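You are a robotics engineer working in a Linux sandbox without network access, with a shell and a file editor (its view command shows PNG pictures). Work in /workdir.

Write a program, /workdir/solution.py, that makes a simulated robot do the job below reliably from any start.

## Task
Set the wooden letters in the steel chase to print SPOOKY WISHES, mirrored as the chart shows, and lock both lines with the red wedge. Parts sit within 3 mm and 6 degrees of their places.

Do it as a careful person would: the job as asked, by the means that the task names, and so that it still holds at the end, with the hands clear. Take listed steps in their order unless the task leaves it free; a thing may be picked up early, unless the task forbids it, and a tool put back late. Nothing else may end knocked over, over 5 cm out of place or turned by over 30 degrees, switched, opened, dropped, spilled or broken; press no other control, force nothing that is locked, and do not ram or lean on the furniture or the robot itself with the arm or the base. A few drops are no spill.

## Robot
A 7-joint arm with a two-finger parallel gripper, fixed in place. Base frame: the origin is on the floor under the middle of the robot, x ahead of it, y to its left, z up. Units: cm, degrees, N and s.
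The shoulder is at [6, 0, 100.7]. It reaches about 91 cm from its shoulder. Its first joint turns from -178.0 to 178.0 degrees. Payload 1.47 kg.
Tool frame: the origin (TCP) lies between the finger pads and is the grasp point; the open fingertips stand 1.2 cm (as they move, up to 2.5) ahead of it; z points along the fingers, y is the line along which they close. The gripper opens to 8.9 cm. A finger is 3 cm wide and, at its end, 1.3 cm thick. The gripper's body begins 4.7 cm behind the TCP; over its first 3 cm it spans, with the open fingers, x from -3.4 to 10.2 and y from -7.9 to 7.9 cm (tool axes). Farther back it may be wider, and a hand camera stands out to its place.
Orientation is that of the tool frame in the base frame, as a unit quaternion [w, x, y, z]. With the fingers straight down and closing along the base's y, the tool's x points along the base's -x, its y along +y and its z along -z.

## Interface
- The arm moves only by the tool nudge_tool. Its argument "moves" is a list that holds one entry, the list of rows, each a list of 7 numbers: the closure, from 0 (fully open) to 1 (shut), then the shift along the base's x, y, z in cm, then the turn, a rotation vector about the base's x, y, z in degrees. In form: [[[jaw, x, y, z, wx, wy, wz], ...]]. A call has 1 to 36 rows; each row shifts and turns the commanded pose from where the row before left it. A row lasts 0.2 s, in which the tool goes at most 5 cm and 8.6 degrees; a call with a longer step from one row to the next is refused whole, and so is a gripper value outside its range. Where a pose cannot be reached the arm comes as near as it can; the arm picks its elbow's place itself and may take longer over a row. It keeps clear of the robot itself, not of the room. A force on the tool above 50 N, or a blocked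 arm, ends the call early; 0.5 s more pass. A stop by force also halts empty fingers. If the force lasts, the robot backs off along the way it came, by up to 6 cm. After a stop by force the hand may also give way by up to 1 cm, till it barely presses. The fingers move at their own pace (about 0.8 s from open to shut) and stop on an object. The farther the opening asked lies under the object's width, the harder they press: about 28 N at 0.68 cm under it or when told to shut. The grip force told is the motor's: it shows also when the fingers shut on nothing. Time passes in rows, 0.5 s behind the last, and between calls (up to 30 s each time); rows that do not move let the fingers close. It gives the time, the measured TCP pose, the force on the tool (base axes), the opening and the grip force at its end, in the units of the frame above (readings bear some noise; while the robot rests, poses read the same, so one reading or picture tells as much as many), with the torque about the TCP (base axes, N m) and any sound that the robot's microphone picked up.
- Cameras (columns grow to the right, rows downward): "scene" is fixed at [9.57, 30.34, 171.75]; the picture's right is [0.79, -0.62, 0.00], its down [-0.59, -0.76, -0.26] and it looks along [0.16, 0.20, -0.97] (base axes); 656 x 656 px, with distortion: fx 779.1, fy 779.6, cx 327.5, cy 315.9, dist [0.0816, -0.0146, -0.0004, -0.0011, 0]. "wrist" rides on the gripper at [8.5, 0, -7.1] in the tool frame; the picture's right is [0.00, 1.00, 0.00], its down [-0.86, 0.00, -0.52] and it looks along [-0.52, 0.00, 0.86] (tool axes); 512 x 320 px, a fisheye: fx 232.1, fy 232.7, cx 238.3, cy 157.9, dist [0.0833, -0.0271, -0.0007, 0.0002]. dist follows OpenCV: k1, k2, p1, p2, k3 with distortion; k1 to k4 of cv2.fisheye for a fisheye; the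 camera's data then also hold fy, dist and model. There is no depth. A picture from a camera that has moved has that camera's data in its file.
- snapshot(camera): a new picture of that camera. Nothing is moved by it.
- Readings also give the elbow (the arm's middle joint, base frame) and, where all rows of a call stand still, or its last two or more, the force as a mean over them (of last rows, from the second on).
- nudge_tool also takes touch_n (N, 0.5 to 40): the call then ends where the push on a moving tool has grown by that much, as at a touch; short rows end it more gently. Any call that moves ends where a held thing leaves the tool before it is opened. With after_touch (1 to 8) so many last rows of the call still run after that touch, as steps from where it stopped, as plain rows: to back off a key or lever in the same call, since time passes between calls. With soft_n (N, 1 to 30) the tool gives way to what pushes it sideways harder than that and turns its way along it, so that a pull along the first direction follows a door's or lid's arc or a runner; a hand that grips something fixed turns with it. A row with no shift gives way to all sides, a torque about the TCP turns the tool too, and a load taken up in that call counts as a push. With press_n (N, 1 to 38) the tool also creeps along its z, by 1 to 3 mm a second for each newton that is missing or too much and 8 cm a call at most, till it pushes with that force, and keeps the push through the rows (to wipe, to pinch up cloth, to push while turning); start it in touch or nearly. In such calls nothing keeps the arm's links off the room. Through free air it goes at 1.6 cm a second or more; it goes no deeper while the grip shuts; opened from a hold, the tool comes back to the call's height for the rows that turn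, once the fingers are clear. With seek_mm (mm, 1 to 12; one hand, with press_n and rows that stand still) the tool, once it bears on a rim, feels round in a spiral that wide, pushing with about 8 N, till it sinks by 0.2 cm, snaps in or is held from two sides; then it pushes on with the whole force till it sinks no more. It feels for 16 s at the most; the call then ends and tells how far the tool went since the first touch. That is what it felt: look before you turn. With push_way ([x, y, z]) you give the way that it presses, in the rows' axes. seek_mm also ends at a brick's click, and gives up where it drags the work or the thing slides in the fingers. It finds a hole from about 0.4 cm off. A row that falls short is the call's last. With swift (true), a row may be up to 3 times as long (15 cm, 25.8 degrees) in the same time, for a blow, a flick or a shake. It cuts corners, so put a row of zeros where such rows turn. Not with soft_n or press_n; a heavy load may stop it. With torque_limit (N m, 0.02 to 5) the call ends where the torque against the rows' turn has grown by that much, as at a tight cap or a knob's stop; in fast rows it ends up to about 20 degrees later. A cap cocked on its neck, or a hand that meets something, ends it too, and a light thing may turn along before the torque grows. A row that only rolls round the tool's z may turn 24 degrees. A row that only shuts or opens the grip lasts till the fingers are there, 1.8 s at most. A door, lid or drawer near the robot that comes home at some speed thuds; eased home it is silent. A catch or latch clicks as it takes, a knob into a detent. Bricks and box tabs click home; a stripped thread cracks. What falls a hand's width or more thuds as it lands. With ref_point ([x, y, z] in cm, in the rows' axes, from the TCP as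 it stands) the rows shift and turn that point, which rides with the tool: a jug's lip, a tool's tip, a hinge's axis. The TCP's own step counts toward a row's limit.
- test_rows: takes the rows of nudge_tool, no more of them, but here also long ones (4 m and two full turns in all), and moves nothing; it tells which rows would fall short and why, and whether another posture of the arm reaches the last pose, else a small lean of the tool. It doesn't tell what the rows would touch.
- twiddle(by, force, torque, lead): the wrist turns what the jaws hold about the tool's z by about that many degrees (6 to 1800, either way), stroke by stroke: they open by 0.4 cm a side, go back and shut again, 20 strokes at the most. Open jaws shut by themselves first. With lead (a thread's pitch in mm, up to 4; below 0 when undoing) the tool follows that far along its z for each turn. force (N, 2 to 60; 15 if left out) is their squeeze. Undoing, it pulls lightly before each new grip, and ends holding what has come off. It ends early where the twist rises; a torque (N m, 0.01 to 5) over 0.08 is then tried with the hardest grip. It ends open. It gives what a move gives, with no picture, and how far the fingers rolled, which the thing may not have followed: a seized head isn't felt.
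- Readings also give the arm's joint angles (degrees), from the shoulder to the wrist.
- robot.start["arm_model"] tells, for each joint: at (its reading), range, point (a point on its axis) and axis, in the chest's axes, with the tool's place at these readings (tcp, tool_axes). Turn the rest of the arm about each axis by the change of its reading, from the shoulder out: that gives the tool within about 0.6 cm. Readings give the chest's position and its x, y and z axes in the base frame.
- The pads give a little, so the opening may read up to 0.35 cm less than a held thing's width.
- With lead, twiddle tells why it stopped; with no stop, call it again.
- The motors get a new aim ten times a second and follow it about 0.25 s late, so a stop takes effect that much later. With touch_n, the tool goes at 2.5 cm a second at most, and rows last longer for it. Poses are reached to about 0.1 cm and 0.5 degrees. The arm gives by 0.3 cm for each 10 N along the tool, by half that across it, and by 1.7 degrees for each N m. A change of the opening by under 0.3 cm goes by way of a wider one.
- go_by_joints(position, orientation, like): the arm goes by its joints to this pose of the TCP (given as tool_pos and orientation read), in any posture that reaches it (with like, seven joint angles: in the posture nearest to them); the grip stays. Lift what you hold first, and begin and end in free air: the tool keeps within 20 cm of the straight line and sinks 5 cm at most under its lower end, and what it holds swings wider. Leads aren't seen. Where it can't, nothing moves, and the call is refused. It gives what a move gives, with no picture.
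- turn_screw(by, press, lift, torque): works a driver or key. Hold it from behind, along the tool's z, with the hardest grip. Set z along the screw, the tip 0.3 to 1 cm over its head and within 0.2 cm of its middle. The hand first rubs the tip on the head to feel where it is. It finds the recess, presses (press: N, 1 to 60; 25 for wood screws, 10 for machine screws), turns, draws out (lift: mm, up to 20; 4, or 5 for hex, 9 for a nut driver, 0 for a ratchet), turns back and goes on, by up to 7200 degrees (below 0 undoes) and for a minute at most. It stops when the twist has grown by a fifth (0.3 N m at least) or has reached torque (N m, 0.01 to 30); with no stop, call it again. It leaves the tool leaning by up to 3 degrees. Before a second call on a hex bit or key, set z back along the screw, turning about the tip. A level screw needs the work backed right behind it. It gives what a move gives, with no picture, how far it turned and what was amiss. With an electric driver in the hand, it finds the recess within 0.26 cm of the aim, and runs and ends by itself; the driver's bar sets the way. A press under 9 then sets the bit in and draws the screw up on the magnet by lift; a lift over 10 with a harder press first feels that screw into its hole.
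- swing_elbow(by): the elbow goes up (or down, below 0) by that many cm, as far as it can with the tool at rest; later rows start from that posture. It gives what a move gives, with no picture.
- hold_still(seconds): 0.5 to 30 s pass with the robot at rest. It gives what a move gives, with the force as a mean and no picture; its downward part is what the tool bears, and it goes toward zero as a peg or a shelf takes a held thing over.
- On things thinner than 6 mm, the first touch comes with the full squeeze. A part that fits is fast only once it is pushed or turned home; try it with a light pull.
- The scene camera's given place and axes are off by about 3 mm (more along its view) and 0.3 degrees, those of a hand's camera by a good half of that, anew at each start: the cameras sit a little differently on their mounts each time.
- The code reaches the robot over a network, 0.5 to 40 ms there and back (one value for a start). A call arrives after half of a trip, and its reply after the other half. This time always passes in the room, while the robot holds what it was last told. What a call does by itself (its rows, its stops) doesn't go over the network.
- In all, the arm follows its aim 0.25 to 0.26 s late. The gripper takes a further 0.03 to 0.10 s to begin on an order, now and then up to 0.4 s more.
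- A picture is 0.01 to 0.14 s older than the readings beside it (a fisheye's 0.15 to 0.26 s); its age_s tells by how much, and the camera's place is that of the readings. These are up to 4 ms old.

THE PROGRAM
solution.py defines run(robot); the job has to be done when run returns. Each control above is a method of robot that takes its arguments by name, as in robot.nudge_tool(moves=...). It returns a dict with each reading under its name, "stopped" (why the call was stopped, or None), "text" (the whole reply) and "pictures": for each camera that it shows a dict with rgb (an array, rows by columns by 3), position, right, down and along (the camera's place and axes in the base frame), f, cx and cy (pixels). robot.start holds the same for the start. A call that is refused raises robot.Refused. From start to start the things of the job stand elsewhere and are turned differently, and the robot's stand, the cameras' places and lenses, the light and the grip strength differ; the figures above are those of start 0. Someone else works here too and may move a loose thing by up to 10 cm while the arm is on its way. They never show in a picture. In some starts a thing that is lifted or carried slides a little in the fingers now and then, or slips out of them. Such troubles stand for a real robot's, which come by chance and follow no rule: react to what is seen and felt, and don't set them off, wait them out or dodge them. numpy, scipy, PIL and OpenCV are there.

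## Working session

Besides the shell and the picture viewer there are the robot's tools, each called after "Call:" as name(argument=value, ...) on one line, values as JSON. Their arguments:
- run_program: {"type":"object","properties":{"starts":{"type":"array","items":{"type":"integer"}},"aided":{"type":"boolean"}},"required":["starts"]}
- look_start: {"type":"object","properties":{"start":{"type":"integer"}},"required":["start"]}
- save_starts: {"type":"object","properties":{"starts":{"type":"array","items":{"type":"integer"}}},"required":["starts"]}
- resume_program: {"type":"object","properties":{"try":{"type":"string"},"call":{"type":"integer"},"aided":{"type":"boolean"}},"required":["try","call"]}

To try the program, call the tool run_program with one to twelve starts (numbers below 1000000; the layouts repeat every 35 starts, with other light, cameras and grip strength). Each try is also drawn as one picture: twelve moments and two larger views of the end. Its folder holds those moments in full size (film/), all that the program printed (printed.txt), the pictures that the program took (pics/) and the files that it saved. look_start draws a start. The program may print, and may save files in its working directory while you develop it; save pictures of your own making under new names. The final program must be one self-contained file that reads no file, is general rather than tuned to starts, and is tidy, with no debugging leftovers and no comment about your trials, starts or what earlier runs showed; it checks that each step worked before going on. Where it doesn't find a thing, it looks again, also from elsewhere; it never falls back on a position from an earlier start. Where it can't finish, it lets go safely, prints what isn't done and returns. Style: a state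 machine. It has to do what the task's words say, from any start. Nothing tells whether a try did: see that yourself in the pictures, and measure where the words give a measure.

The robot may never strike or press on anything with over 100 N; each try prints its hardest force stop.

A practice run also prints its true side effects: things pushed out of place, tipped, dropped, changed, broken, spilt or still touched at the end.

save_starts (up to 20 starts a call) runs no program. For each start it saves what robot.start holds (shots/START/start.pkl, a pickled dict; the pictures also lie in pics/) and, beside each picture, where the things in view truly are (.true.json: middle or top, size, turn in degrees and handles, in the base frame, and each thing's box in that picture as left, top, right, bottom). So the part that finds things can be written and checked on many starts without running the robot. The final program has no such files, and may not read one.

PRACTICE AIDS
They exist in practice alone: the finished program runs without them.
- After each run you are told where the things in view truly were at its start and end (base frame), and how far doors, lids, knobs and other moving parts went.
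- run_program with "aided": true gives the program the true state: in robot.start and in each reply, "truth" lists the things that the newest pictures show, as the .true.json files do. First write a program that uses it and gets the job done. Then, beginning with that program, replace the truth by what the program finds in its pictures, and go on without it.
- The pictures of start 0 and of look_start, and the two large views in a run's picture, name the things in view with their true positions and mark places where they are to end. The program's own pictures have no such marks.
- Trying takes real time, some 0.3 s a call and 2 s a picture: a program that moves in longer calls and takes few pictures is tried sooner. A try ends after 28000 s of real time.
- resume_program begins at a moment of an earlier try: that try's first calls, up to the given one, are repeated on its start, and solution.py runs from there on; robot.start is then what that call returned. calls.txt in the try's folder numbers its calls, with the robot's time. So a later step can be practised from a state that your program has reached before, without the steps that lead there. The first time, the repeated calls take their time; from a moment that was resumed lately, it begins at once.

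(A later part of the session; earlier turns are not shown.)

```bash
cd /workdir && cat src/c_view.py src/d_find.py
```

```text
# ---------------------------------------------------------------- pictures

MAT_HUE = (0.105, 0.285)  # the purple mat's log(R/G) and log(B/G) under white light

# For the edge between an inner and an outer material: a mix of R, G, B that rises outwards.
CONTRAST = {
    ("steel", "bed"): (0.3, 0.5, 0.2),
    ("steel", ""): (1.0, -0.3, 0.0),
    ("steel", "wood"): (1.0, 0.0, -1.0),
    ("slate", "card"): (0.3, 0.5, 0.2),
    ("ink", "wood"): (0.7, 0.3, 0.0),
    **{("wood", outer): (-1.0, 0.0, 1.0) for outer in ("", "bed", "steel")},
    **{("red", outer): (-1.0, 1.0, 0.0) for outer in ("", "bed", "steel", "wood")},
    **{("finger", outer): (0.3, 0.5, 0.2) for outer in ("", "bed")},
}


def ramp(x, low, high):
    return np.clip((x - low) / (high - low), 0, 1)


def camera_of(picture):
    axes = np.column_stack([picture["right"], picture["down"], picture["along"]])
    return pose(picture["position"], Rotation.from_matrix(axes).as_matrix())


class View:
    """A picture, white-balanced on the mat, with its camera and the hand that shows in it."""

    def __init__(self, picture, camera, tool=None, opening=WIDEST):
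        self.lens = {key: picture[key] for key in ("f", "fy", "cx", "cy", "dist", "model")}
        self.camera, self.tool, self.opening = camera, tool, opening
        self.hand = [] if tool is None else placed(tool, hand_shape(round(opening, 2)))
        rgb = np.asarray(picture["rgb"], np.float32)
        smooth = cv2.GaussianBlur(rgb, (0, 0), 0.7) + 6
        a, b = np.log(smooth[..., 0] / smooth[..., 1]), np.log(smooth[..., 2] / smooth[..., 1])
        grey = smooth.mean(2)
        purple = (a + b > 0.24) & (b > 0.1) & (a < 0.45) & (grey > 0.35 * np.percentile(grey, 90))
        cast_a = cast_b = 0.0
        brightness = np.percentile(grey, 75)
        if purple.mean() > 0.01:
            cast_a, cast_b = np.median(a[purple]) - MAT_HUE[0], np.median(b[purple]) - MAT_HUE[1]
            brightness = np.median(grey[purple])
        a, b, grey = a - cast_a, b - cast_b, grey / brightness
        self.rgb = rgb * np.float32(np.exp([-cast_a, 0, -cast_b]) * 150 / brightness)
        red = ramp(a, 0.4, 0.7)
        mat = ramp(a + b, 0.18, 0.3) * ramp(b, 0.1, 0.2) * (1 - red)
        wood = ramp(a - b + 0.08 * np.minimum(grey, 1), 0.23, 0.36) * ramp(-b, 0.04, 0.12) * ramp(grey, 0.15, 0.3) * (1 - red)
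        steel = ramp(b - a, 0.1, 0.18) * ramp(-a, 0.0, 0.06) * ramp(grey, 0.15, 0.25)
        plain = (1 - red) * (1 - mat) * (1 - wood)
        self.colours = dict(red=red, mat=mat, wood=wood, steel=steel, ink=plain * ramp(grey, 0.8, 0.6),
                            pale=plain * (1 - steel) * ramp(grey, 0.6, 0.9))
        border = ndimage.binary_opening(rgb.max(2) < 4, iterations=2)
        self.lit = ndimage.binary_erosion(~border, iterations=3)

    @property
    def eye(self):
        return self.camera[:3, 3]

    def project(self, points):
        x, y, z = np.moveaxis(carry(inv(self.camera), points), -1, 0)
        lens, k = self.lens, self.lens["dist"]
        if lens["model"] == "fisheye":
            radius = np.hypot(x, y) + 1e-9
            angle = np.arctan2(radius, z)
            scale = angle * np.polyval([*k[3::-1], 1], np.minimum(angle, 1.4) ** 2) / radius
        else:
            z = np.maximum(z, 1e-3)
            scale = np.polyval([k[1], k[0], 1], np.minimum((x * x + y * y) / z ** 2, 1)) / z
        return np.stack([lens["f"] * x * scale + lens["cx"], lens["fy"] * y * scale + lens["cy"]], -1)

    @staticmethod
    def read(image, pixels):
        """An image's values at these pixels; 0 outside it."""
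        return ndimage.map_coordinates(image, [pixels[..., 1], pixels[..., 0]], output=np.float32, order=1)

    def sample(self, image, points):
        return self.read(image, self.project(points))

    def pixel_size(self, point):
        return np.linalg.norm(point - self.eye) / self.lens["f"]

    def cover(self, scene):
        """The pixels that these solids fill."""
        mask = np.zeros(self.lit.shape, np.uint8)
        for T, solid in scene:
            ring = cv2.convexHull(np.int32(16 * self.project(carry(T, solid.corners))))
            cv2.fillConvexPoly(mask, ring, 1, shift=4)
        return mask > 0

    def clear(self, scene=()):
        """The pixels that neither the hand nor these solids hide."""
        return self.lit & ~ndimage.binary_dilation(self.cover(self.hand + list(scene)), iterations=2)


def grid(xs, ys, z, step):
    """Level points that fill a rectangle, as rows by columns by 3."""
    axes = [(lo + hi) / 2 + step * (np.arange(n) - (n - 1) / 2)
            for lo, hi in (xs, ys) for n in [int((hi - lo) / step) + 1]]
    x, y = np.meshgrid(*axes)
    return np.stack([x, y, np.full_like(x, z)], -1)


def search(views, marks, around, span, yaws, step, hidden=()):
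    """Slides and turns coloured marks over the bench; gives the best pose and the share that agrees.

    marks holds groups of (colour, points in the thing's frame); each group counts the same.
    """
    reach = int(max(np.hypot(*points[:, :2].T).max() for _, points in marks) / step) + 1
    half = (int(span / step) + reach + 0.25) * step
    clear = [view.clear(hidden) for view in views]
    layers = {}
    for colour, points in marks:
        for z in set(points[:, 2].round(1)):
            plane = carry(around, grid((-half, half), (-half, half), z, step))
            pixels = [view.project(plane) for view in views]
            seen = sum(View.read(mask, at) for mask, at in zip(clear, pixels))
            found = sum(View.read(view.colours[colour] * mask, at) for view, mask, at in zip(views, clear, pixels))
            layers[colour, z] = (found + 0.05) / (seen + 0.2)
    size, best = len(plane) - 2 * reach, (-1.0, None)
    for yaw in yaws:
        score = np.zeros((size, size), np.float32)
        for colour, points in marks:
            cells = np.rint(carry(spin(Z * yaw), points)[:, :2] / step).astype(int) + reach
            for (i, j), z in zip(cells, points[:, 2].round(1)):
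                score += layers[colour, z][j:j + size, i:i + size] / (len(points) * len(marks))
        row, column = np.unravel_index(score.argmax(), score.shape)
        if score[row, column] > best[0]:
            place = step * (np.array([column, row]) - (size - 1) / 2)
            best = (float(score[row, column]), around @ level([*place, 0], yaw))
    return best[1], best[0]


def glyph_edges(letter, eye, step):
    """Points on the border of a raised letter as seen from eye, and the outward direction at each."""
    points, outward = [], []
    for index, ring in enumerate(GLYPHS[letter]):
        sense = np.sign(cv2.contourArea(np.float32(ring), oriented=True)) * (-1 if index else 1)
        for a, b in zip(ring, np.roll(ring, -1, 0)):
            count = int(np.linalg.norm(b - a) / step + 0.3)
            away = sense * np.cross([*(b - a), 0], Z)
            z = SHOULDER if away @ (eye - [*a, SHOULDER]) > 0 else TYPE_HIGH
            normal = unit(np.cross([*(b - a), 0], [*a, z] - eye))
            for k in range(count):
                points.append([*(a + (b - a) * (k + 0.5) / count), z])
                outward.append(normal * np.sign(normal @ away))
    return np.array(points), np.array(outward)


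def visible_edges(view, T, solids, letter, others):
    """The edges of a body that should show: points and outward directions in its frame, and colour mixes."""
    eye, own_eye = view.eye, carry(inv(T), view.eye)
    pixel = view.pixel_size(T[:3, 3])
    scene = placed(T, solids) + list(others) + view.hand
    edges = [(*solid.outline(own_eye, 3 * pixel), solid) for solid in solids]
    points, outward = (np.concatenate([edge[i] for edge in edges]) for i in (0, 1))
    inner = np.concatenate([[solid.material] * len(p) for p, _, solid in edges])
    P, N = carry(T, points), outward @ T[:3, :3].T
    material, depth = cast(scene, eye, np.concatenate([P - 0.02 * N, P + 0.03 * N, P + 2.5 * pixel * N]))
    (within, near, far), depth = material.reshape(3, -1), depth[:len(P)]
    own_depth = np.concatenate([solid.entry(own_eye, unit(p - 0.02 * n - own_eye)) for p, n, solid in edges])
    shows = (within == inner) & (near == far) & (depth > own_depth - 0.01)
    mixes = np.array([CONTRAST.get(pair, (0, 0, 0)) for pair in zip(inner, near)]).reshape(-1, 3) * shows[:, None]
    if letter in GLYPHS and own_eye[2] > TYPE_HIGH + 0.3 * np.linalg.norm(own_eye):
        p, n = glyph_edges(letter, own_eye, 2.5 * pixel)
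        shows = cast(scene, eye, carry(T, p))[1] > np.linalg.norm(p - own_eye, axis=1) - 0.1
        points, outward = np.r_[points, p], np.r_[outward, n]
        mixes = np.r_[mixes, np.outer(shows, CONTRAST["ink", "wood"])]
    keep = mixes.any(1) & (view.sample(view.lit, carry(T, points)) > 0.99)
    return points[keep], outward[keep], mixes[keep]


def edge_offsets(view, P, N, mixes, reach):
    """How many pixels outwards each edge lies in the picture, whether it was found, and pixels to a cm."""
    at = view.project(P)
    along = unit(view.project(P + 0.01 * np.cross(N, unit(P - view.eye))) - at)
    across = along[:, ::-1] * [1, -1]
    scale = ((view.project(P + 0.01 * N) - at) * across).sum(1) / 0.01
    across *= np.sign(scale)[:, None]
    steps = np.arange(-reach - 1, reach + 1.01, 0.25)
    pixels = at[:, None, None] + steps[:, None, None] * across[:, None, None] \
        + np.array([-0.8, 0, 0.8])[:, None] * along[:, None, None]
    profile = sum(view.read(view.rgb[..., c], pixels).mean(2) * mixes[:, c, None] for c in range(3))
    slope = 4 * ndimage.gaussian_filter1d(profile, 2.5, axis=1, order=1)
    peak = slope[:, 4:-4].argmax(1) + 4
    before, top, after = (slope[np.arange(len(P)), peak + k] for k in (-1, 0, 1))
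    offset = steps[peak] + 0.25 * np.clip((before - after) / (2 * (before - 2 * top + after) - 1e-9), -1, 1)
    return offset, (top > 2.0) & (top >= before) & (top >= after), abs(scale)


def fit(views, T, solids, spread, others=(), letter=None, axes=None, reaches=(5, 3, 2, 2)):
    """Moves a body till its edges lie on those in the pictures; gives its pose and the share that do.

    spread is how far it may be off: three shifts (cm) and three turns (degrees), along and about
    the base's axes or the given ones.
    """
    frame = pose(T[:3, 3], None if axes is None else axes[:3, :3])
    own, total, spread = inv(frame) @ T, np.zeros(6), np.maximum(spread, 1e-4)
    share = 0.0
    for turn, reach in enumerate(reaches):
        if turn % 2 == 0:
            edges = [visible_edges(view, T, solids, letter, others) for view in views]
        rows, offsets, count = [np.zeros((0, 6))], [np.zeros(0)], 0
        for view, (points, outward, mixes) in zip(views, edges):
            if len(points):
                P, N = carry(T, points), outward @ T[:3, :3].T
                offset, found, scale = edge_offsets(view, P, N, mixes, reach)
                lever = np.radians(np.cross(P - T[:3, 3], N))
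                rows.append((np.c_[N @ frame[:3, :3], lever @ frame[:3, :3]] * scale[:, None])[found])
                offsets.append(offset[found])
                count += len(points)
        J, miss = np.concatenate(rows) * spread, np.concatenate(offsets)
        if len(miss) < 10:
            return T, 0.0
        change = np.zeros(6)
        for width in np.geomspace(reach / 2, 0.4, 6):
            weighted = J.T / (1 + ((miss - J @ change) / width) ** 2) / 0.7 ** 2
            change = np.linalg.solve(weighted @ J + np.eye(6), weighted @ miss - total / spread)
        total += change * spread
        T = frame @ pose(total[:3]) @ spin(total[3:]) @ own
        share = np.sum(abs(miss - J @ change) < 0.8) / count
    return T, share


# ---------------------------------------------------------------- finding things

def ring(x, y, z, step):
    """Points round a level rectangle with these half sides."""
    inner = grid((-x, x), (-y, y), z, step)
    sides = [inner[0] * [1, 0, 1] + s * y * Y for s in (-1, 1)] + [inner[:, 0] * [0, 1, 1] + s * x * X for s in (-1, 1)]
    return np.concatenate(sides)


def patch(xs, ys, z, step):
    return grid(xs, ys, z, step).reshape(-1, 3)


def on_chart(*patches):
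    return carry(CHART_FACE, np.concatenate([patch(xs, ys, 0, 2.0) for xs, ys in patches]))


CHASE_MARKS = (
    ("steel", ring(7.6, 4.45, RIM, 1.2)),
    ("steel", patch((-4.5, 6.6), (0, 0), RIM, 1.0)),
    ("pale", np.concatenate([patch((-5.5, 5.5), (y, y), 1.0, 1.0) for y, _ in LINES])),
    ("pale", patch((-6.1, -6.1), (-0.5, 0.5), 1.0, 0.5)),
    ("mat", ring(9.8, 6.2, 0.5, 1.5)),
)
CHART_MARKS = (
    ("steel", on_chart(((-9, 9), (2.2, 2.2)), ((-6, 8), (7.8, 7.8)), ((9.8, 9.8), (2.2, 13.4)))),
    ("steel", on_chart(((-9, 9), (13.5, 13.5)), ((-9.9, -9.9), (2.2, 13.4)))),
    ("red", on_chart(((-8, -8), (3.8, 11.9)))),
    ("pale", on_chart(((-11.8, -11.8), (2.2, 13.4)), ((11.8, 11.8), (2.2, 13.4)), ((-10, 10), (0.7, 0.7)))),
)
HOLDER_MARKS = (
    *(("wood", patch((x, x), (-2.4, 2.4), 1.7, 0.6)) for x in (-1.45, 1.45)),
    *(("wood", patch((-0.8, 0.8), (y, y), 1.7, 0.4)) for y in (-4.5, 4.5)),
    ("mat", ring(2.9, 5.8, 0.5, 1.0)),
)
ON_BENCH = (1, 1, 0, 0, 0, 5)


def find_mat(views):
    """The middle and heading of the mat within reach, or None."""
    plane = grid((-85, 95), (-90, 90), BENCH_HEIGHT, 1.0)
    purple = np.max([view.sample(view.colours["mat"] * view.lit, plane) for view in views], 0) > 0.6
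    purple = ndimage.binary_closing(ndimage.binary_opening(purple), iterations=5)
    labels, count = ndimage.label(ndimage.binary_opening(purple, iterations=3))
    if not count:
        return None
    nearness = np.linalg.norm(plane - views[0].eye, axis=2) ** -3 * (np.hypot(*plane[..., :2].T).T < 85)
    points = plane[labels == 1 + ndimage.sum(nearness, labels, range(1, count + 1)).argmax()]
    middle, (length, width), heading = cv2.minAreaRect(np.float32(points[:, :2]))
    return level([*middle, BENCH_HEIGHT], heading + 90 * (length < width)) if len(points) > 200 else None


def find_chase(views, mat):
    T, score = search(views, CHASE_MARKS, mat, 40, range(0, 360, 5), 0.5)
    T, share = fit(views, T, CHASE, ON_BENCH, reaches=(7, 5, 3, 2))
    return T if score > 0.6 and share > 0.45 else None


def find_chart(views, chase):
    T, score = search(views, CHART_MARKS, chase @ pose(Y * 12), 22, range(-60, 61, 4), 0.5)
    T, share = fit(views, T, CHART, ON_BENCH, reaches=(8, 5, 3, 2))
    return T if score > 0.5 and share > 0.45 else None


def find_holder(views, chase, hidden):
    T, score = search(views, HOLDER_MARKS, chase @ pose(X * 25), 24, range(0, 180, 6), 0.4, hidden)
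    T, share = fit(views, T, HOLDER, ON_BENCH, reaches=(8, 5, 3, 2))
    return T if score > 0.5 and share > 0.4 else None
```

```bash
cd /workdir && cat src/d_letters.py src/d_loose.py
```

```text
# ---------------------------------------------------------------- reading the letters

CANVAS = grid((-2.4, 2.4), (-2.4, 2.4), TYPE_HIGH, 0.04)


@functools.cache
def glyph_image(letter):
    """A letter's ink on CANVAS."""
    fine = np.zeros((4 * len(CANVAS),) * 2, np.uint8)
    rings = [np.int32(np.rint((ring - CANVAS[0, 0, :2]) * 100 + 1.5)) for ring in GLYPHS[letter]]
    return cv2.resize(np.float32(cv2.fillPoly(fine, rings, 1)), CANVAS.shape[:2], interpolation=cv2.INTER_AREA)


def on_face(letter, points, margin):
    return (abs(points[..., 0]) < WIDTHS[letter] / 2 + margin) & (abs(points[..., 1]) < BODY / 2 + margin)


@functools.cache
def stencils(size, step):
    """Every letter at every 15 degrees: names, where its face lies, and its normalised brightness."""
    names, masks, faces = list(itertools.product(GLYPHS, range(0, 360, 15))), [], []
    cells = patch(*[(-size * step / 2 + 0.01, size * step / 2 - 0.01)] * 2, 0, step)
    for letter, yaw in names:
        own = carry(spin(-Z * yaw), cells)
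        masks.append(on_face(letter, own, 0.2))
        face = -View.read(cv2.GaussianBlur(glyph_image(letter), (0, 0), 3), (own - CANVAS[0, 0]) / 0.04)
        faces.append(unit((face - face[masks[-1]].mean()) * masks[-1]))
    return names, np.float32(masks), np.float32(faces)


def match_letter(view, letter, T, margin=0.15):
    """Slides and turns a block till its letter lies on the picture; gives the pose and the correlation.

    So much of a margin round the block's face is compared too.
    """
    eye = carry(inv(T), view.eye) - Z * TYPE_HIGH
    slant = eye[:2] / eye[2] / 0.04
    sweep = lambda image, depths: np.max([cv2.warpAffine(image, np.c_[np.eye(2), depth * slant], image.shape)
                                          for depth in depths], 0)
    ink = sweep(glyph_image(letter), np.linspace(0, TYPE_HIGH - SHOULDER, 3))
    body = sweep(np.float32(on_face(letter, CANVAS, 0)), np.linspace(TYPE_HIGH - SHOULDER, 1.2, 5))
    blur = 1.1 * view.pixel_size(carry(T, Z * TYPE_HIGH)) / 0.04
    ink, outside = (cv2.GaussianBlur(image, (0, 0), blur) for image in (ink, 1 - np.maximum(ink, body)))
    dy, dx = np.gradient(ink, 0.04)
    used = on_face(letter, CANVAS, margin) & (np.indices(ink.shape) % 2 == 0).all(0)
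    swing = np.radians(CANVAS[..., 0] * dy - CANVAS[..., 1] * dx)
    layers = (ink, 1 - ink - outside, outside, ndimage.laplace(ink), dx, dy, swing)
    basis = np.column_stack([layer[used] for layer in layers])
    solver = np.linalg.pinv(basis)
    for _ in range(7):
        weights = solver @ view.sample(view.rgb[..., 0], carry(T, CANVAS[used]))
        x, y, turn = np.clip(weights[4:] / max(weights[1] - weights[0], 10), [-0.2, -0.2, -6], [0.2, 0.2, 6])
        T = T @ level([x, y, 0], turn)
    R, G, B = (view.sample(view.rgb[..., c], carry(T, CANVAS[used])) for c in range(3))
    seen, flat = np.c_[R, R - B, R - G], basis[:, :4]
    weights = np.linalg.lstsq(flat, seen, rcond=None)[0]
    x, y = CANVAS[used, :2].T * (flat @ weights)[:, 0]
    shaded = np.c_[flat, x, y]
    unexplained = seen - shaded @ np.linalg.lstsq(shaded, seen, rcond=None)[0]
    agree = np.sqrt(max(0, 1 - unexplained.var(0).sum() / (seen.var(0).sum() + 1e-6)))
    black, wood = weights[:2] / max(weights[1, 0], 30)
    inked = black[0] < 0.75 and abs(black[1]) < 0.14 and abs(black[2]) < 0.08 and 0.16 < wood[1] < 0.6
    return T, float(agree * inked)


def read_block(view, T):
    """The letter that an upright block near this pose shows best, as score, letter and pose."""
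    tries = [(*match_letter(view, letter, T @ spin(Z * turn), 0), letter)
             for letter in GLYPHS for turn in range(0, 360, 90)]
    T, score, letter = max(tries, key=lambda found: found[1])
    return score, letter, T


def find_letters(view, clear, size=25, step=0.16):
    """The blocks that stand upright on the bench, each as score, letter and pose."""
    span = min(32.0, 1.5 * (view.eye[2] - BENCH_HEIGHT))
    plane = view.eye * [1, 1, 0] + grid((-span, span), (-span, span), BENCH_HEIGHT + TYPE_HIGH, step)
    pixels = view.project(plane)
    bright = View.read(view.rgb[..., 0], pixels)
    wood = ndimage.uniform_filter(View.read(view.colours["wood"], pixels), 23)
    dark = ndimage.uniform_filter(bright, 11) < 0.97 * ndimage.uniform_filter(bright, 23)
    whole = ndimage.minimum_filter(View.read(clear, pixels), 15, mode="constant") > 0.9
    rows, columns = np.nonzero((wood > 0.04) & dark & whole)
    patches = np.lib.stride_tricks.sliding_window_view(np.pad(bright, size // 2), (size, size))
    patches = patches[rows, columns].reshape(-1, size * size) - 128
    names, masks, faces = stencils(size, step)
    spread = patches ** 2 @ masks.T - (patches @ masks.T) ** 2 / masks.sum(1)
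    scores = patches @ faces.T / np.sqrt(spread + 40 * masks.sum(1))
    places, best, blocks = plane[rows, columns] - Z * TYPE_HIGH, scores.max(1, initial=0), []
    while best.max(initial=0) > 0.55:
        near = np.linalg.norm(places - places[best.argmax()], axis=1) < 1.2
        best[near] = 0
        tries = [(*match_letter(view, names[k][0], level(places[near][scores[near, k].argmax()], names[k][1])),
                  names[k][0]) for k in np.argsort(-scores[near].max(0))[:10]]
        T, score, letter = max(tries, key=lambda found: found[1])
        if score > 0.78:
            best[on_face(letter, carry(inv(T), places), 0.4)] = 0
            blocks.append((score, letter, T))
    return blocks


# ---------------------------------------------------------------- parts in any position

@functools.cache
def points_of(name):
    return np.concatenate([solid.surface(0.4) for solid in SHAPES[name]])


def middle_of(name):
    return Z * points_of(name)[:, 2].max() / 2


def colour_of(name):
    return SHAPES[name][0].material


def lying(name, turn, point):
    """The pose of a part that is turned so and rests with its middle over this point."""
    T = turn @ pose(-middle_of(name))
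    return pose(point - Z * carry(T, points_of(name))[:, 2].min()) @ T


def stray_colour(view, colour, known):
    """Where a picture shows this colour and no known thing accounts for it."""
    owners = [(T, solid) for T, solid in known if solid.material in (colour, "card")]
    return view.colours[colour] * view.clear(owners)


def stray_spots(view, colour, known, step=0.25):
    """The places on the bench where something unknown of this colour lies."""
    span = min(32.0, 1.3 * (view.eye[2] - BENCH_HEIGHT))
    plane = view.eye * [1, 1, 0] + grid((-span, span), (-span, span), BENCH_HEIGHT + 1.4, step)
    stray = view.sample(stray_colour(view, colour, known), plane) > 0.5
    labels, count = ndimage.label(ndimage.binary_opening(ndimage.binary_closing(stray, iterations=4), iterations=2))
    blobs = [plane[labels == label + 1] for label in range(count)]
    return [blob.mean(0) for blob in sorted(blobs, key=len, reverse=True) if 1.5 < len(blob) * step ** 2 < 60]


class Sight:
    """What some pictures show around one point, to be compared with a part in a given pose."""

    def __init__(self, views, name, point, known):
        self.name, self.samples = name, []
        colour, half = colour_of(name), 6.0 if name == WEDGE else 3.6
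        for view in views:
            facing = pose(point, Rotation.align_vectors([view.eye - point], [Z])[0].as_matrix())
            targets = carry(facing, patch((-half, half), (-half, half), 0, half / 20))
            targets = targets[view.sample(view.lit, targets) > 0.9]
            images = (view.colours[colour], view.colours["ink"], stray_colour(view, colour, known))
            self.samples.append((view.eye, unit(targets - view.eye), cast(known + view.hand, view.eye, targets)[1],
                                 *(view.sample(image, targets) for image in images)))

    def likeness(self, T):
        """The overlap over the union of the part as it would look and as it shows."""
        overlap, union = 0.0, 5.0
        for eye, rays, behind, own, ink, stray in self.samples:
            eye, rays = carry(inv(T), eye), rays @ T[:3, :3]
            depth = np.min([solid.entry(eye, rays) for solid in SHAPES[self.name]], 0)
            shows, inked = depth < behind, 0.0
            if self.name in GLYPHS:
                hits = eye + rays[shows] * depth[shows, None]
                inked = View.read(glyph_image(self.name), (hits - CANVAS[0, 0]) / 0.04) * (hits[:, 2] > SHOULDER - 0.02)
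            overlap += np.sum(own[shows] * (1 - inked) + ink[shows] * inked)
            union += shows.sum() + stray[~shows].sum()
        return overlap / union

    def settle(self, T, steps, axes=np.eye(4), rounds=3):
        """Shifts and turns a part along and about these axes while it looks more alike; gives likeness and pose."""
        best = self.likeness(T)
        moves = [sign * step * axis for step, axis in zip(steps, np.eye(6)) if step for sign in (-1, 1)]
        for scale in 0.5 ** np.arange(rounds):
            for _ in range(6):
                before = best
                for move in moves:
                    frame = pose(carry(T, middle_of(self.name)), axes[:3, :3])
                    moved = frame @ pose(scale * move[:3]) @ spin(scale * move[3:]) @ inv(frame) @ T
                    likeness = self.likeness(moved)
                    if likeness > best + 0.002:
                        best, T = likeness, moved
                if best == before:
                    break
        return best, T


def find_loose(views, name, spot, known, heights=(0.0,)):
    """How a part lies at this spot, on any of its faces at one of these heights; gives likeness and pose."""
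    sight = Sight(views, name, spot, known)
    faces = (0 * X, Y * 90) if name == WEDGE else (0 * X, X * 90, X * -90, Y * 90, Y * -90, X * 180)
    ray, starts = spot - views[0].eye, []
    for height, face in itertools.product(heights, faces):
        foot = spot + ray * height / ray[2]
        poses = [lying(name, spin(Z * yaw) @ spin(face), np.r_[foot[:2], BENCH_HEIGHT + height])
                 for yaw in range(0, 360, 15)]
        poses.sort(key=sight.likeness, reverse=True)
        starts += [sight.settle(T, (0.5, 0.5, 0, 0, 0, 10), rounds=1) for T in poses[:2]]
    obstacles = Obstacles(known)

    def merit(found):
        """Likeness, less for a part that floats or sinks into something."""
        return found[0] - 0.3 * max(0.0, abs(obstacles.clearance(carry(found[1], points_of(name)))) - 0.1)

    starts.sort(key=merit, reverse=True)
    _, T = max((sight.settle(T, (0.25, 0.25, 0, 0, 0, 5), rounds=2) for _, T in starts[:4]), key=merit)
    T = fit(views, T, SHAPES[name], (0.3, 0.3, 0, 0, 0, 4), known, name, reaches=(3, 2))[0]
    return sight.likeness(T), T


def find_held(view, name, T, known):
    """How a part sits in the hand, starting from its expected pose; gives the pose and how well its edges fit."""
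    def shifted(T, x, z):
        return pose(view.tool[:3, :3] @ [x, 0, z]) @ T

    def best_shift(T, depths):
        points, outward, mixes = visible_edges(view, T, SHAPES[name], name, known)
        P, N = carry(T, points), outward @ T[:3, :3].T * 0.05
        shifts = list(itertools.product(np.arange(-0.7, 0.71, 0.05), depths))
        moved = P + np.array([view.tool[:3, :3] @ [x, 0, z] for x, z in shifts])[:, None]
        inside, outside = (np.stack([view.sample(view.rgb[..., c], moved + side * N) for c in range(3)], -1)
                           for side in (-1, 1))
        contrast = ((outside - inside) * mixes).sum(-1) / (inside.mean(-1) + outside.mean(-1) + 20)
        telling = abs(unit(N) @ view.tool[:3, 1]) < 0.8
        scores = np.clip(contrast[:, telling] / 0.15, -0.5, 1).sum(1) / (telling.sum() + 10)
        return scores.max(), shifted(T, *shifts[scores.argmax()])

    pivot = view.tool @ pose(Z * (finger_tip(view.opening) - 0.5))
    plain = best_shift(T, [0])
    slid = max((best_shift(pivot @ spin(Y * turn) @ inv(pivot) @ T, np.arange(-0.3, 0.8, 0.1))
                for turn in range(-36, 37, 4)), key=lambda found: found[0])
    return plain, slid
```

```bash
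cd /workdir && cat src/e_arm.py src/f_bench.py
```

```text
# ---------------------------------------------------------------- the arm

ARM_ROOT = np.array([6.0, 0.0, 100.7])
WRIST_BACK, WRIST_REACH, ROLL_LIMIT = 24.7, 71.4, 157.0


class Trouble(Exception):
    """A step did not go as planned."""


def wrist_of(T):
    return carry(T, -Z * WRIST_BACK) - ARM_ROOT


def bearing_of(offset):
    return np.degrees(np.arctan2(offset[1], offset[0]))


def roll_of(T):
    """About where the last joint stands at a tool pose, with the elbow up."""
    forearm = (unit(wrist_of(T) * [1, 1, 0]) - 0.25 * Z) @ T[:3, :3]
    return -bearing_of(forearm)


def strain(T):
    """What a tool pose costs the arm: 0 with ease, infinite out of reach."""
    stretch, roll = np.linalg.norm(wrist_of(T)), abs(roll_of(T))
    if stretch > WRIST_REACH or roll > ROLL_LIMIT:
        return np.inf
    return 0.8 * ramp(stretch, WRIST_REACH - 2, WRIST_REACH) + 0.6 * ramp(roll, 125, ROLL_LIMIT)


def swing_between(A, B):
    """The turn about the vertical from one tool pose to another, the way round that the last joint allows."""
    way = roll_of(A) - roll_of(B) + wrap(bearing_of(wrist_of(B)) - bearing_of(wrist_of(A)))
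    return way + wrap(yaw_of(B) - yaw_of(A) - way)


def leg(A, B, step, turn_step=8.0):
    """Poses from A (left out) to B in a straight line."""
    swing = swing_between(A, B)
    lean, shift = turn_of(inv(A) @ spin(-Z * swing) @ B), B[:3, 3] - A[:3, 3]
    count = int(max(np.linalg.norm(shift) / step, (abs(swing) + np.linalg.norm(lean)) / turn_step)) + 1
    return [level(A[:3, 3] + share * shift, share * swing) @ pose(rotation=A[:3, :3]) @ spin(share * lean)
            for share in np.arange(1, count + 1) / count]


def raised(T, by):
    return pose(Z * by) @ T


class Arm:
    """The robot, with the pose that it is told (aim) and the one that it reports (tool)."""

    def __init__(self, robot):
        self.robot = robot
        self.note(robot.start)
        self.take_over()
        self.jaw = max(0.0, 1 - self.opening / WIDEST)
        self.mount_errors = []

    def note(self, reply):
        w, *vector = reply["orientation"]
        self.tool = pose(reply["tool_pos"], Rotation.from_quat([*vector, w]).as_matrix())
        self.opening, self.joints = reply["opening"], reply["joint angles"]
        self.force = np.array(reply.get("mean force", reply["ft_force"]))

    def take_over(self):
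        """Aims from where the tool is; doubt is how much of the next miss at rest goes into the aim."""
        self.aim, self.doubt = self.tool, 0.8

    def rows(self, poses):
        return [[self.jaw, *(B[:3, 3] - A[:3, 3]).tolist(), *turn_of(B @ inv(A)).tolist()]
                for A, B in zip([self.aim] + poses, poses)]

    def can_reach(self, stops):
        poses = [T for A, B in zip([self.aim] + stops, stops) for T in leg(A, B, 40, 60)]
        return "would fall short" not in self.robot.test_rows(moves=[self.rows(poses[:36])])

    def follow(self, poses, **guard):
        """Runs through the poses; tells whether the tool got to the last one."""
        for first in range(0, len(poses), 36):
            batch = poses[first:first + 36]
            reply = self.robot.nudge_tool(moves=[self.rows(batch)], **guard)
            self.note(reply)
            if reply["stopped"] or "out of reach" in reply["text"]:
                self.take_over()
                return False
            self.aim = batch[-1]
        return True

    def move(self, *stops, step=4.0, rest=2):
        """Goes through free air, halting briefly at each stop."""
        poses = [T for A, B in zip((self.aim, *stops), stops) if max(apart(A, B)) > 0.01
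                 for T in leg(A, B, step) + [B]]
        if not self.follow(poses + [stops[-1]] * rest):
            raise Trouble("the arm was stopped on its way")
        if rest:
            miss = inv(self.aim) @ self.tool
            self.aim = self.aim @ pose(self.doubt * miss[:3, 3]) @ spin(self.doubt * turn_of(miss))
            self.doubt = max(0.15, self.doubt / 2)

    def feel(self, goal, touch, step=0.2):
        """Goes slowly to the goal or till it touches; gives how far short it ends."""
        way = unit(goal[:3, 3] - self.aim[:3, 3])
        self.follow(leg(self.aim, goal, step), touch_n=touch)
        return (goal[:3, 3] - self.tool[:3, 3]) @ way

    def seek(self):
        """Feels round on a rim for the opening, and presses down into it."""
        self.note(self.robot.nudge_tool(moves=[self.rows([self.aim])], press_n=8, seek_mm=4, push_way=[0, 0, -1]))
        self.take_over()

    def grip(self, opening):
        self.jaw = float(np.clip(1 - opening / WIDEST, 0, 1))
        self.follow([self.aim])

    def elbow_up(self, T):
        """Goes by the joints to a pose high over the bench, in the posture that roll_of counts on."""
        x, y, z, w = Rotation.from_matrix(T[:3, :3]).as_quat().tolist()
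        like = [float(bearing_of(wrist_of(T))), -15, 0, 115, 0, 60, float(roll_of(T))]
        self.note(self.robot.go_by_joints(position=T[:3, 3].tolist(), orientation=[w, x, y, z], like=like))
        self.take_over()

    def look(self, empty=True):
        """A view from the hand camera. The first ones with empty fingers tell how the camera really sits."""
        picture = self.robot.snapshot(camera="wrist")["pictures"]["wrist"]
        tool = pose((self.tool + camera_of(picture) @ inv(MOUNT))[:3, 3] / 2, self.tool[:3, :3])
        view = View(picture, tool @ MOUNT, tool, self.opening)
        if empty and len(self.mount_errors) < 12:
            hand, view.hand = view.hand, [(T, solid) for T, solid in view.hand if solid.material != "finger"]
            seen, share = fit([view], tool, finger_shape(self.opening), (0.3, 0.3, 0.3, 0, 0, 0), axes=tool,
                              reaches=(7, 5, 3, 2))
            view.hand = hand
            if share > 0.55:
                self.mount_errors.append((inv(seen) @ tool)[:3, 3])
        if self.mount_errors:
            view.camera = tool @ pose(np.median(self.mount_errors, 0)) @ MOUNT
        return view


# ---------------------------------------------------------------- what is known of the bench

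@dataclass(eq=False)
class Part:
    name: str
    pose: np.ndarray
    trust: float = 0.0

    @property
    def middle(self):
        return carry(self.pose, middle_of(self.name))

    @property
    def upright(self):
        return tilt_of(self.pose) < 12


class Bench:
    """Where the fixtures and the parts are, as far as the pictures have shown."""

    def __init__(self):
        self.chase = self.chart = self.holder = None
        self.loose, self.lines, self.wedge = [], ([], []), None

    def fixtures(self):
        return [(T, solid) for T, solids in ((self.chase, CHASE), (self.chart, CHART), (self.holder, HOLDER))
                if T is not None for solid in solids]

    def scene(self, without=None):
        parts = self.loose + self.lines[0] + self.lines[1] + [self.wedge]
        return self.fixtures() + [(part.pose, solid) for part in parts if part not in (None, without)
                                  for solid in SHAPES[part.name]]

    def local(self, points):
        return carry(inv(self.chase), points)

    def intrusion(self, points):
        """How far these points reach in among the desk's own things, which are taller farther back."""
        _, back, height = self.local(points).T
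        return max(0.0, np.max(back - BACK - 5 * ramp(height, 10.5, 11.5) - 20 * ramp(height, 32, 36)))

    def wanted(self):
        """The parts that can go in next, each with its line."""
        letters = [(word[len(done)], line) for line, ((_, word), done) in enumerate(zip(LINES, self.lines))
                   if len(done) < len(word)]
        return letters or ([] if self.wedge else [(WEDGE, None)])

    def missing(self):
        """The names of the parts that are still needed and not known."""
        needed = Counter("".join(word[len(done):] for (_, word), done in zip(LINES, self.lines)))
        needed[WEDGE] = self.wedge is None
        return list((needed - Counter(part.name for part in self.loose)).elements())

    def line_end(self, line):
        """How far along the chase a line is still free."""
        if not self.lines[line]:
            return HALF_LENGTH
        last = self.lines[line][-1]
        return self.local(last.pose[:3, 3])[0] - WIDTHS[last.name] / 2

    def slack(self, line):
        """The sum of the gaps in a line."""
        return HALF_LENGTH - sum(WIDTHS[part.name] for part in self.lines[line]) - self.line_end(line)

    def shows(self, view, part):
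        """Whether a part would lie open and near enough in this view."""
        top = part.middle + Z * 0.8
        offset = view.eye - top
        open_ = view.sample(view.clear(placed(self.chart, CHART)), top + patch((-1, 1), (-1, 1), 0, 1.0))
        return open_.mean() > 0.85 and np.linalg.norm(offset) < 40 and unit(offset)[2] > 0.5

    def absorb(self, view):
        """Brings the loose parts up to date with a view."""
        for part in [part for part in self.loose if self.shows(view, part)]:
            silhouette = view.cover(placed(part.pose, SHAPES[part.name])) & view.clear()
            if (view.colours[colour_of(part.name)] + view.colours["ink"])[silhouette].mean() < 0.25:
                self.loose.remove(part)
        fixtures = Obstacles(self.fixtures())
        for score, letter, T in find_letters(view, view.clear(placed(self.chart, CHART))):
            found = Part(letter, T, score - 0.004 * np.linalg.norm(view.eye - T[:3, 3]))
            rivals = [part for part in self.loose if np.linalg.norm(part.middle - found.middle) < 1.5]
            core = carry(T, 0.6 * points_of(letter) + 0.3 * Z)
            possible = fixtures.clearance(core) > 0 and self.local(T[:3, 3])[1] < BACK + 8
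            if possible and all(found.trust > min(part.trust, 0.82) for part in rivals):
                if not rivals:
                    self.loose.append(found)
                for part in rivals[:1]:
                    part.name, part.pose, part.trust = found.name, found.pose, found.trust
                self.loose = [part for part in self.loose if part not in rivals[1:]]

    def strays(self, views, colour):
        """The spots near the mat where these views show an unknown thing of this colour."""
        spots = []
        for view in reversed(views):
            for spot in stray_spots(view, colour, self.scene()):
                x, y, _ = self.local(spot)
                if -30 < x < 48 and -10 < y < BACK + 4 and all(np.linalg.norm(spot - other) > 3 for other in spots):
                    spots.append(spot)
        return spots
```

```bash
cd /workdir && cat src/f_plan.py
```

```text
# ---------------------------------------------------------------- planning

PITCHES = (0, 10, -10, 20, -20, 30, -30, 60)
DEPTHS = (0.93, 0.5, 1.4)  # of the fingertips under the top of what they grip
RELEASE = 0.6  # how far the fingers open to let go
HOVER = 2.8  # above a place in the chase: clear of the letters that stand in it
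APPROACH = 3.0  # above a grasp


@dataclass
class Grasp:
    tool: np.ndarray  # in the part's frame
    width: float
    cost: float = 0.0


@dataclass
class Plan:
    """One part's way from where it lies to a goal: in the chase, or on the mat for a better grasp."""
    part: Part
    grasp: Grasp
    pick: np.ndarray
    goal: np.ndarray
    line: object = None
    final: bool = False
    opening: float = 0.0


def nearest_axis(direction):
    index = abs(direction).argmax()
    return np.eye(3)[index] * np.sign(direction[index])


@functools.cache
def grasps_on(name, up, by_corners):
    """The ways to grip a block, or the wedge's handle, from the side that is up: by faces or by corners."""
    corners, up, grasps = SHAPES[name][-1].corners, np.array(up), []
    first, second = [axis * np.ptp(corners, axis=0) for axis in (X, Y, Z) if not axis @ up]
    ways = (first + second, first - second) if by_corners else (first, second)
    for across in [sign * unit(way) for way in ways if name != WEDGE or not way[2] for sign in (1, -1)]:
        frame = pose((corners.min(0) + corners.max(0)) / 2, np.column_stack([np.cross(across, up), across, up]))
        side, half, top = carry(inv(frame), corners).max(0)
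        side = 0.5 if by_corners else side
        pad = np.array([(x, 0, finger_tip(2 * half) - back)
                        for x in np.linspace(-PAD, PAD, 30) for back in np.arange(0, 3, 0.1)])
        for pitch, depth in itertools.product(PITCHES, DEPTHS):
            x, _, z = carry(down([0, 0, 0], 0, pitch), pad).T
            height = top - depth - z.min()
            x = x[abs(z + height) < top]
            flush = (side - 0.1 - x.max(), 0.1 - side - x.min())
            for offset in (*flush, *(shift - x.mean() for shift in (0, -0.5, 0.5, -1.0, 1.0))):
                held = (x + offset)[abs(x + offset) < side]
                if len(held) > 30:
                    cost = abs(pitch) * (0.02 if pitch > 0 else 0.03) + 100 / len(held) + 0.6 * abs(held.mean())
                    grasps.append(Grasp(frame @ down([offset, 0, height], 0, pitch), 2 * half, cost))
    return grasps


def grasps_of(part, by_corners=False):
    return grasps_on(part.name, tuple(nearest_axis(part.pose[2, :3])), by_corners)


def cheapest(options, extra, accept):
    """The accepted option of least cost; extra(option) adds to its given cost and is worked out on need."""
    queue = [(cost, index, False, option) for index, (cost, option) in enumerate(options) if np.isfinite(cost)]
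    heapq.heapify(queue)
    while queue:
        cost, index, complete, option = heapq.heappop(queue)
        if complete and accept(option):
            return option
        if not complete and np.isfinite(cost := cost + extra(option)):
            heapq.heappush(queue, (cost, index, True, option))
    return None


class Planner:
    """Chooses grasps, goals, viewpoints and routes that the arm reaches and that keep the hand clear."""

    def __init__(self, arm, bench):
        self.arm, self.bench = arm, bench
        self.verdicts, self.failed = {}, []

    def reachable(self, *stops):
        """Asks the robot, once for all poses that are much alike."""
        key = tuple(np.rint(np.concatenate([np.r_[T[:3, 3] / 3, T[:3, :3].ravel() * 8] for T in (self.arm.aim, *stops)])))
        if key not in self.verdicts:
            self.verdicts[key] = self.arm.can_reach(list(stops))
        return self.verdicts[key]

    def crowding(self, obstacles, T, opening, roomy=0.0):
        """What it costs that the hand stands so near other things; infinite where it would touch one."""
        fingers, body = hand_at(T, opening)
        near = obstacles.clearance(fingers)
        if near < 0.08:
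            return np.inf
        far = obstacles.clearance(body)
        if far < 0.3:
            return np.inf
        return 4 * max(0.0, roomy - near) + 2 * max(0.0, 0.8 - far) + 0.5 * self.bench.intrusion(body)

    def entry(self, name, line, grasp):
        """Where a part so held goes down into the chase and the gap that this leaves; None where it has no room."""
        if name == WEDGE:
            return self.bench.chase @ WEDGE_PLACE, 0.0
        half, gap = WIDTHS[name] / 2, 0.35
        if self.bench.lines[line]:
            fingers = hand_at(grasp.tool, grasp.width + RELEASE)[0]
            gap = max(gap, fingers[fingers[:, 2] < TYPE_HIGH, 0].max(initial=0) - half + 0.2)
        x = self.bench.line_end(line) - gap - half
        if x - half < 0.1 - HALF_LENGTH:
            return None, np.inf
        return self.bench.chase @ pose([x, LINES[line][0], BED]), gap - 0.35

    def pick_cost(self, plan, obstacles):
        """What the grasp costs where the part lies; sets how far the fingers open for it."""
        width = plan.grasp.width
        costs = {spare: self.crowding(obstacles, plan.pick, width + spare, 0.4) + 0.5 * (1.4 - spare)
                 for spare in (1.4, 0.7)}
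        plan.opening = width + min(costs, key=costs.get)
        blocked = obstacles.clearance(hand_at(plan.pick, width)[0]) < 0.08
        tried = sum(np.all(np.array(apart(plan.pick, T)) < (1.5, 12)) for T in self.failed)
        return np.inf if blocked else min(costs.values()) + 2.0 * tried

    def choose(self, part, options, held=False):
        """The best of these plans for a part; one that is held already only has to get to its goal."""
        scene = self.bench.scene(part)
        own = lambda T: placed(T, SHAPES[part.name][:-1])
        at_pick = Obstacles(scene + own(part.pose))
        at_goal = Obstacles(scene)

        def extra(plan):
            spare = 0.1 + 0.3 * (held and plan.final)
            cost = self.crowding(at_goal, raised(plan.goal @ plan.grasp.tool, spare), plan.grasp.width + RELEASE)
            return cost if held or not np.isfinite(cost) else cost + self.pick_cost(plan, at_pick)

        def accept(plan):
            there = [] if held else [raised(plan.pick, APPROACH), plan.pick, raised(plan.pick, APPROACH)]
            return self.reachable(*there, raised(plan.goal @ plan.grasp.tool, HOVER), plan.goal @ plan.grasp.tool)

        def effort(plan):
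            distance, angle = apart(self.arm.aim, raised(plan.pick, APPROACH))
            ready = held or (distance < 2.5 and angle < 25)
            return plan.grasp.cost + strain(plan.pick) + strain(plan.goal @ plan.grasp.tool) + 0.7 * (not ready)

        return cheapest([(cost + effort(plan), plan) for cost, plan in options], extra, accept)

    def into_chase(self, part, line, held=None):
        """A plan that sets an upright part in its place, with any grasp or the one that it is held by."""
        options = []
        for grasp in [held] if held else grasps_of(part) if part.upright else []:
            for turn in (0, 180) if part.name in EITHER_WAY else (0,):
                turned = Grasp(spin(Z * turn) @ grasp.tool, grasp.width, grasp.cost)
                goal, gap = self.entry(part.name, line, turned)
                if goal is not None:
                    options.append((min(4 * gap, 1.5) + 0.5 * abs(turned.tool[0, 1]), Plan(part, turned, part.pose @ grasp.tool, goal, line, True)))
        return self.choose(part, options, held is not None)

    def free_spots(self, part, count=3):
        """Roomy places on the mat, within easy reach and not far from the part."""
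        spots = carry(self.bench.chase, patch((11, 33), (-4, 11), 0, 1.5))
        others = Obstacles([(raised(T, 20), solid) for T, solid in self.bench.scene(part)])
        needed = 6.0 if part.name == WEDGE else 4.5
        room = np.array([others.clearance(spot[None] + Z * 21, needed) for spot in spots])
        stretch = np.linalg.norm((spots - ARM_ROOT)[:, :2], axis=1)
        cost = needed - room + 0.3 * np.maximum(abs(stretch - 53) - 7, 0) + 0.02 * np.linalg.norm(spots - part.middle, axis=1)
        cost[room < needed - 2.3] = np.inf
        chosen = []
        while len(chosen) < count and np.isfinite(cost.min()):
            chosen.append((cost.min(), spots[cost.argmin()]))
            cost[np.linalg.norm(spots - chosen[-1][1], axis=1) < 4] = np.inf
        return chosen

    def onto_mat(self, part, line=None, held=None, righting=False, by_corners=False):
        """A plan that puts a part down in the open; righting turns it a quarter towards standing upright."""
        spots, options = self.free_spots(part), []
        up = nearest_axis(part.pose[2, :3])
        for grasp in [held] if held else grasps_of(part, by_corners):
            across = nearest_axis(grasp.tool[:3, 1])
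            ups = [side for side in (np.cross(across, up), np.cross(up, across)) if side[2] > up[2]] if righting else [up]
            for top, (cost, spot), heading in itertools.product(ups, spots, (180, 135, 225, 90, 270)):
                if (top @ grasp.tool[:3, 2]) < -0.45:
                    turn = pose(rotation=np.array([np.cross(across, top), across, top]))
                    goal = lying(part.name, spin(Z * (bearing_of(spot - ARM_ROOT) + heading)) @ turn, spot)
                    swing = abs(wrap(yaw_of(goal @ grasp.tool) - yaw_of(part.pose @ grasp.tool)))
                    options.append((cost + swing / 400 + abs(heading - 180) / 200,
                                    Plan(part, grasp, part.pose @ grasp.tool, goal, line)))
        return self.choose(part, options, held is not None)

    def push(self, part):
        """The tool's pose behind a letter in the chase, to push it along with shut fingers; or None."""
        obstacles, options = Obstacles(self.bench.scene(part)), []
        for grasp in grasps_of(part):
            fingers = hand_at(grasp.tool, 0)[0]
            lead = fingers[fingers[:, 2] < TYPE_HIGH, 0].max(initial=-np.inf)
            if np.isfinite(lead):
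                T = part.pose @ pose([-WIDTHS[part.name] / 2 - lead - 0.35, 0, 0.1]) @ grasp.tool
                options.append((grasp.cost + strain(T) + apart(T, self.arm.aim)[1] / 100, T))
        ahead = pose(self.bench.chase[:3, 0] * 2)
        return cheapest(options, lambda T: self.crowding(obstacles, T, 0) + self.crowding(obstacles, ahead @ T, 0),
                        lambda T: self.reachable(raised(T, HOVER), T, ahead @ T))

    def viewpoint(self, point, distance, unlike=None):
        """A tool pose whose camera has a point in plain sight, from another side than unlike; or None."""
        obstacles, options = Obstacles(self.bench.scene()), []
        for turn, pitch in itertools.product(range(0, 360, 30), (22, 10, -5, 35)):
            T = down([0, 0, 0], yaw_of(self.bench.chase) + turn, pitch)
            sight = T[:3, :3] @ unit(Z - 0.4 * X)
            T[:3, 3] = point - distance * sight - T[:3, :3] @ MOUNT[:3, 3]
            cost = strain(T) + abs(swing_between(self.arm.aim, T)) / 150 + abs(pitch - 22) / 25
            if unlike is not None:
                cost += 8 * max(0.0, 0.7 - np.linalg.norm(unit(point - unlike) - sight))
            options.append((cost, T))

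        def extra(T):
            fingers, body = hand_at(T, self.arm.opening)
            eye = carry(T, MOUNT[:3, 3])
            hidden = cast(placed(self.bench.chart, CHART), eye, point[None])[1][0] < distance
            tight = min(obstacles.clearance(fingers), obstacles.clearance(body)) < 1.5
            return np.inf if hidden or tight else self.bench.intrusion(body)

        return cheapest(options, extra, self.reachable)

    def route(self, goal, part=None, grasp=None):
        """The stops on a short, clear way from where the tool is to the goal, with the part that it holds."""
        start, obstacles = self.arm.aim, Obstacles(self.bench.scene(part))
        load = [] if grasp is None else [carry(inv(grasp.tool), points_of(part.name))]
        along, back = self.bench.chase[:3, :2].T

        def room(T):
            groups = hand_at(T, self.arm.opening) + [carry(T, points) for points in load]
            return min(obstacles.clearance(points) for points in groups), self.bench.intrusion(groups[1])

        ends, known = [(T, *room(T)) for T in (start, goal)], {}

        def free(T, ease):
            """The hand keeps a cm off everything, or nearly as much as at an end of the way near that end."""
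            near, intrusion = room(T)
            needed, allowed = 1.0, 0.0
            for end, near_there, intrusion_there in ends:
                away = ease * np.dot(apart(T, end), (1, 0.15))
                needed, allowed = min(needed, near_there + away), max(allowed, intrusion_there + min(0, 1 - 2 * away))
            return near > needed - 0.08 and intrusion < allowed + 0.2

        def clear(A, B, ease):
            key = (A.tobytes(), B.tobytes(), ease)
            if key not in known:
                known[key] = all(free(T, ease) for T in leg(A, B, 1.2, 6)[::-1])
            return known[key]

        def asides(T):
            return [pose(shift) @ T for shift in (0 * X, 8 * along, -back * max(0.0, self.bench.local(T[:3, 3])[1] + 3))]

        ways = []
        for lift, A, B in itertools.product((0, 1.2, 2.5, 5, 9, 14, 20), asides(start), asides(goal)):
            high = [raised(T, max(start[2, 3], goal[2, 3]) + lift - T[2, 3]) for T in (start, A, B, goal)]
            ways += [[*high, goal], [A, *high[1:3], B, goal]]
        ways.sort(key=lambda stops: sum(apart(A, B)[0] for A, B in zip([start] + stops, stops)))
        for ease, stops in itertools.product((0.15, 0.03), ways):
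            if all(clear(A, B, ease) for A, B in zip([start] + stops, stops)) and self.reachable(*stops):
                return stops
        raise Trouble("there is no clear way for the hand")
```

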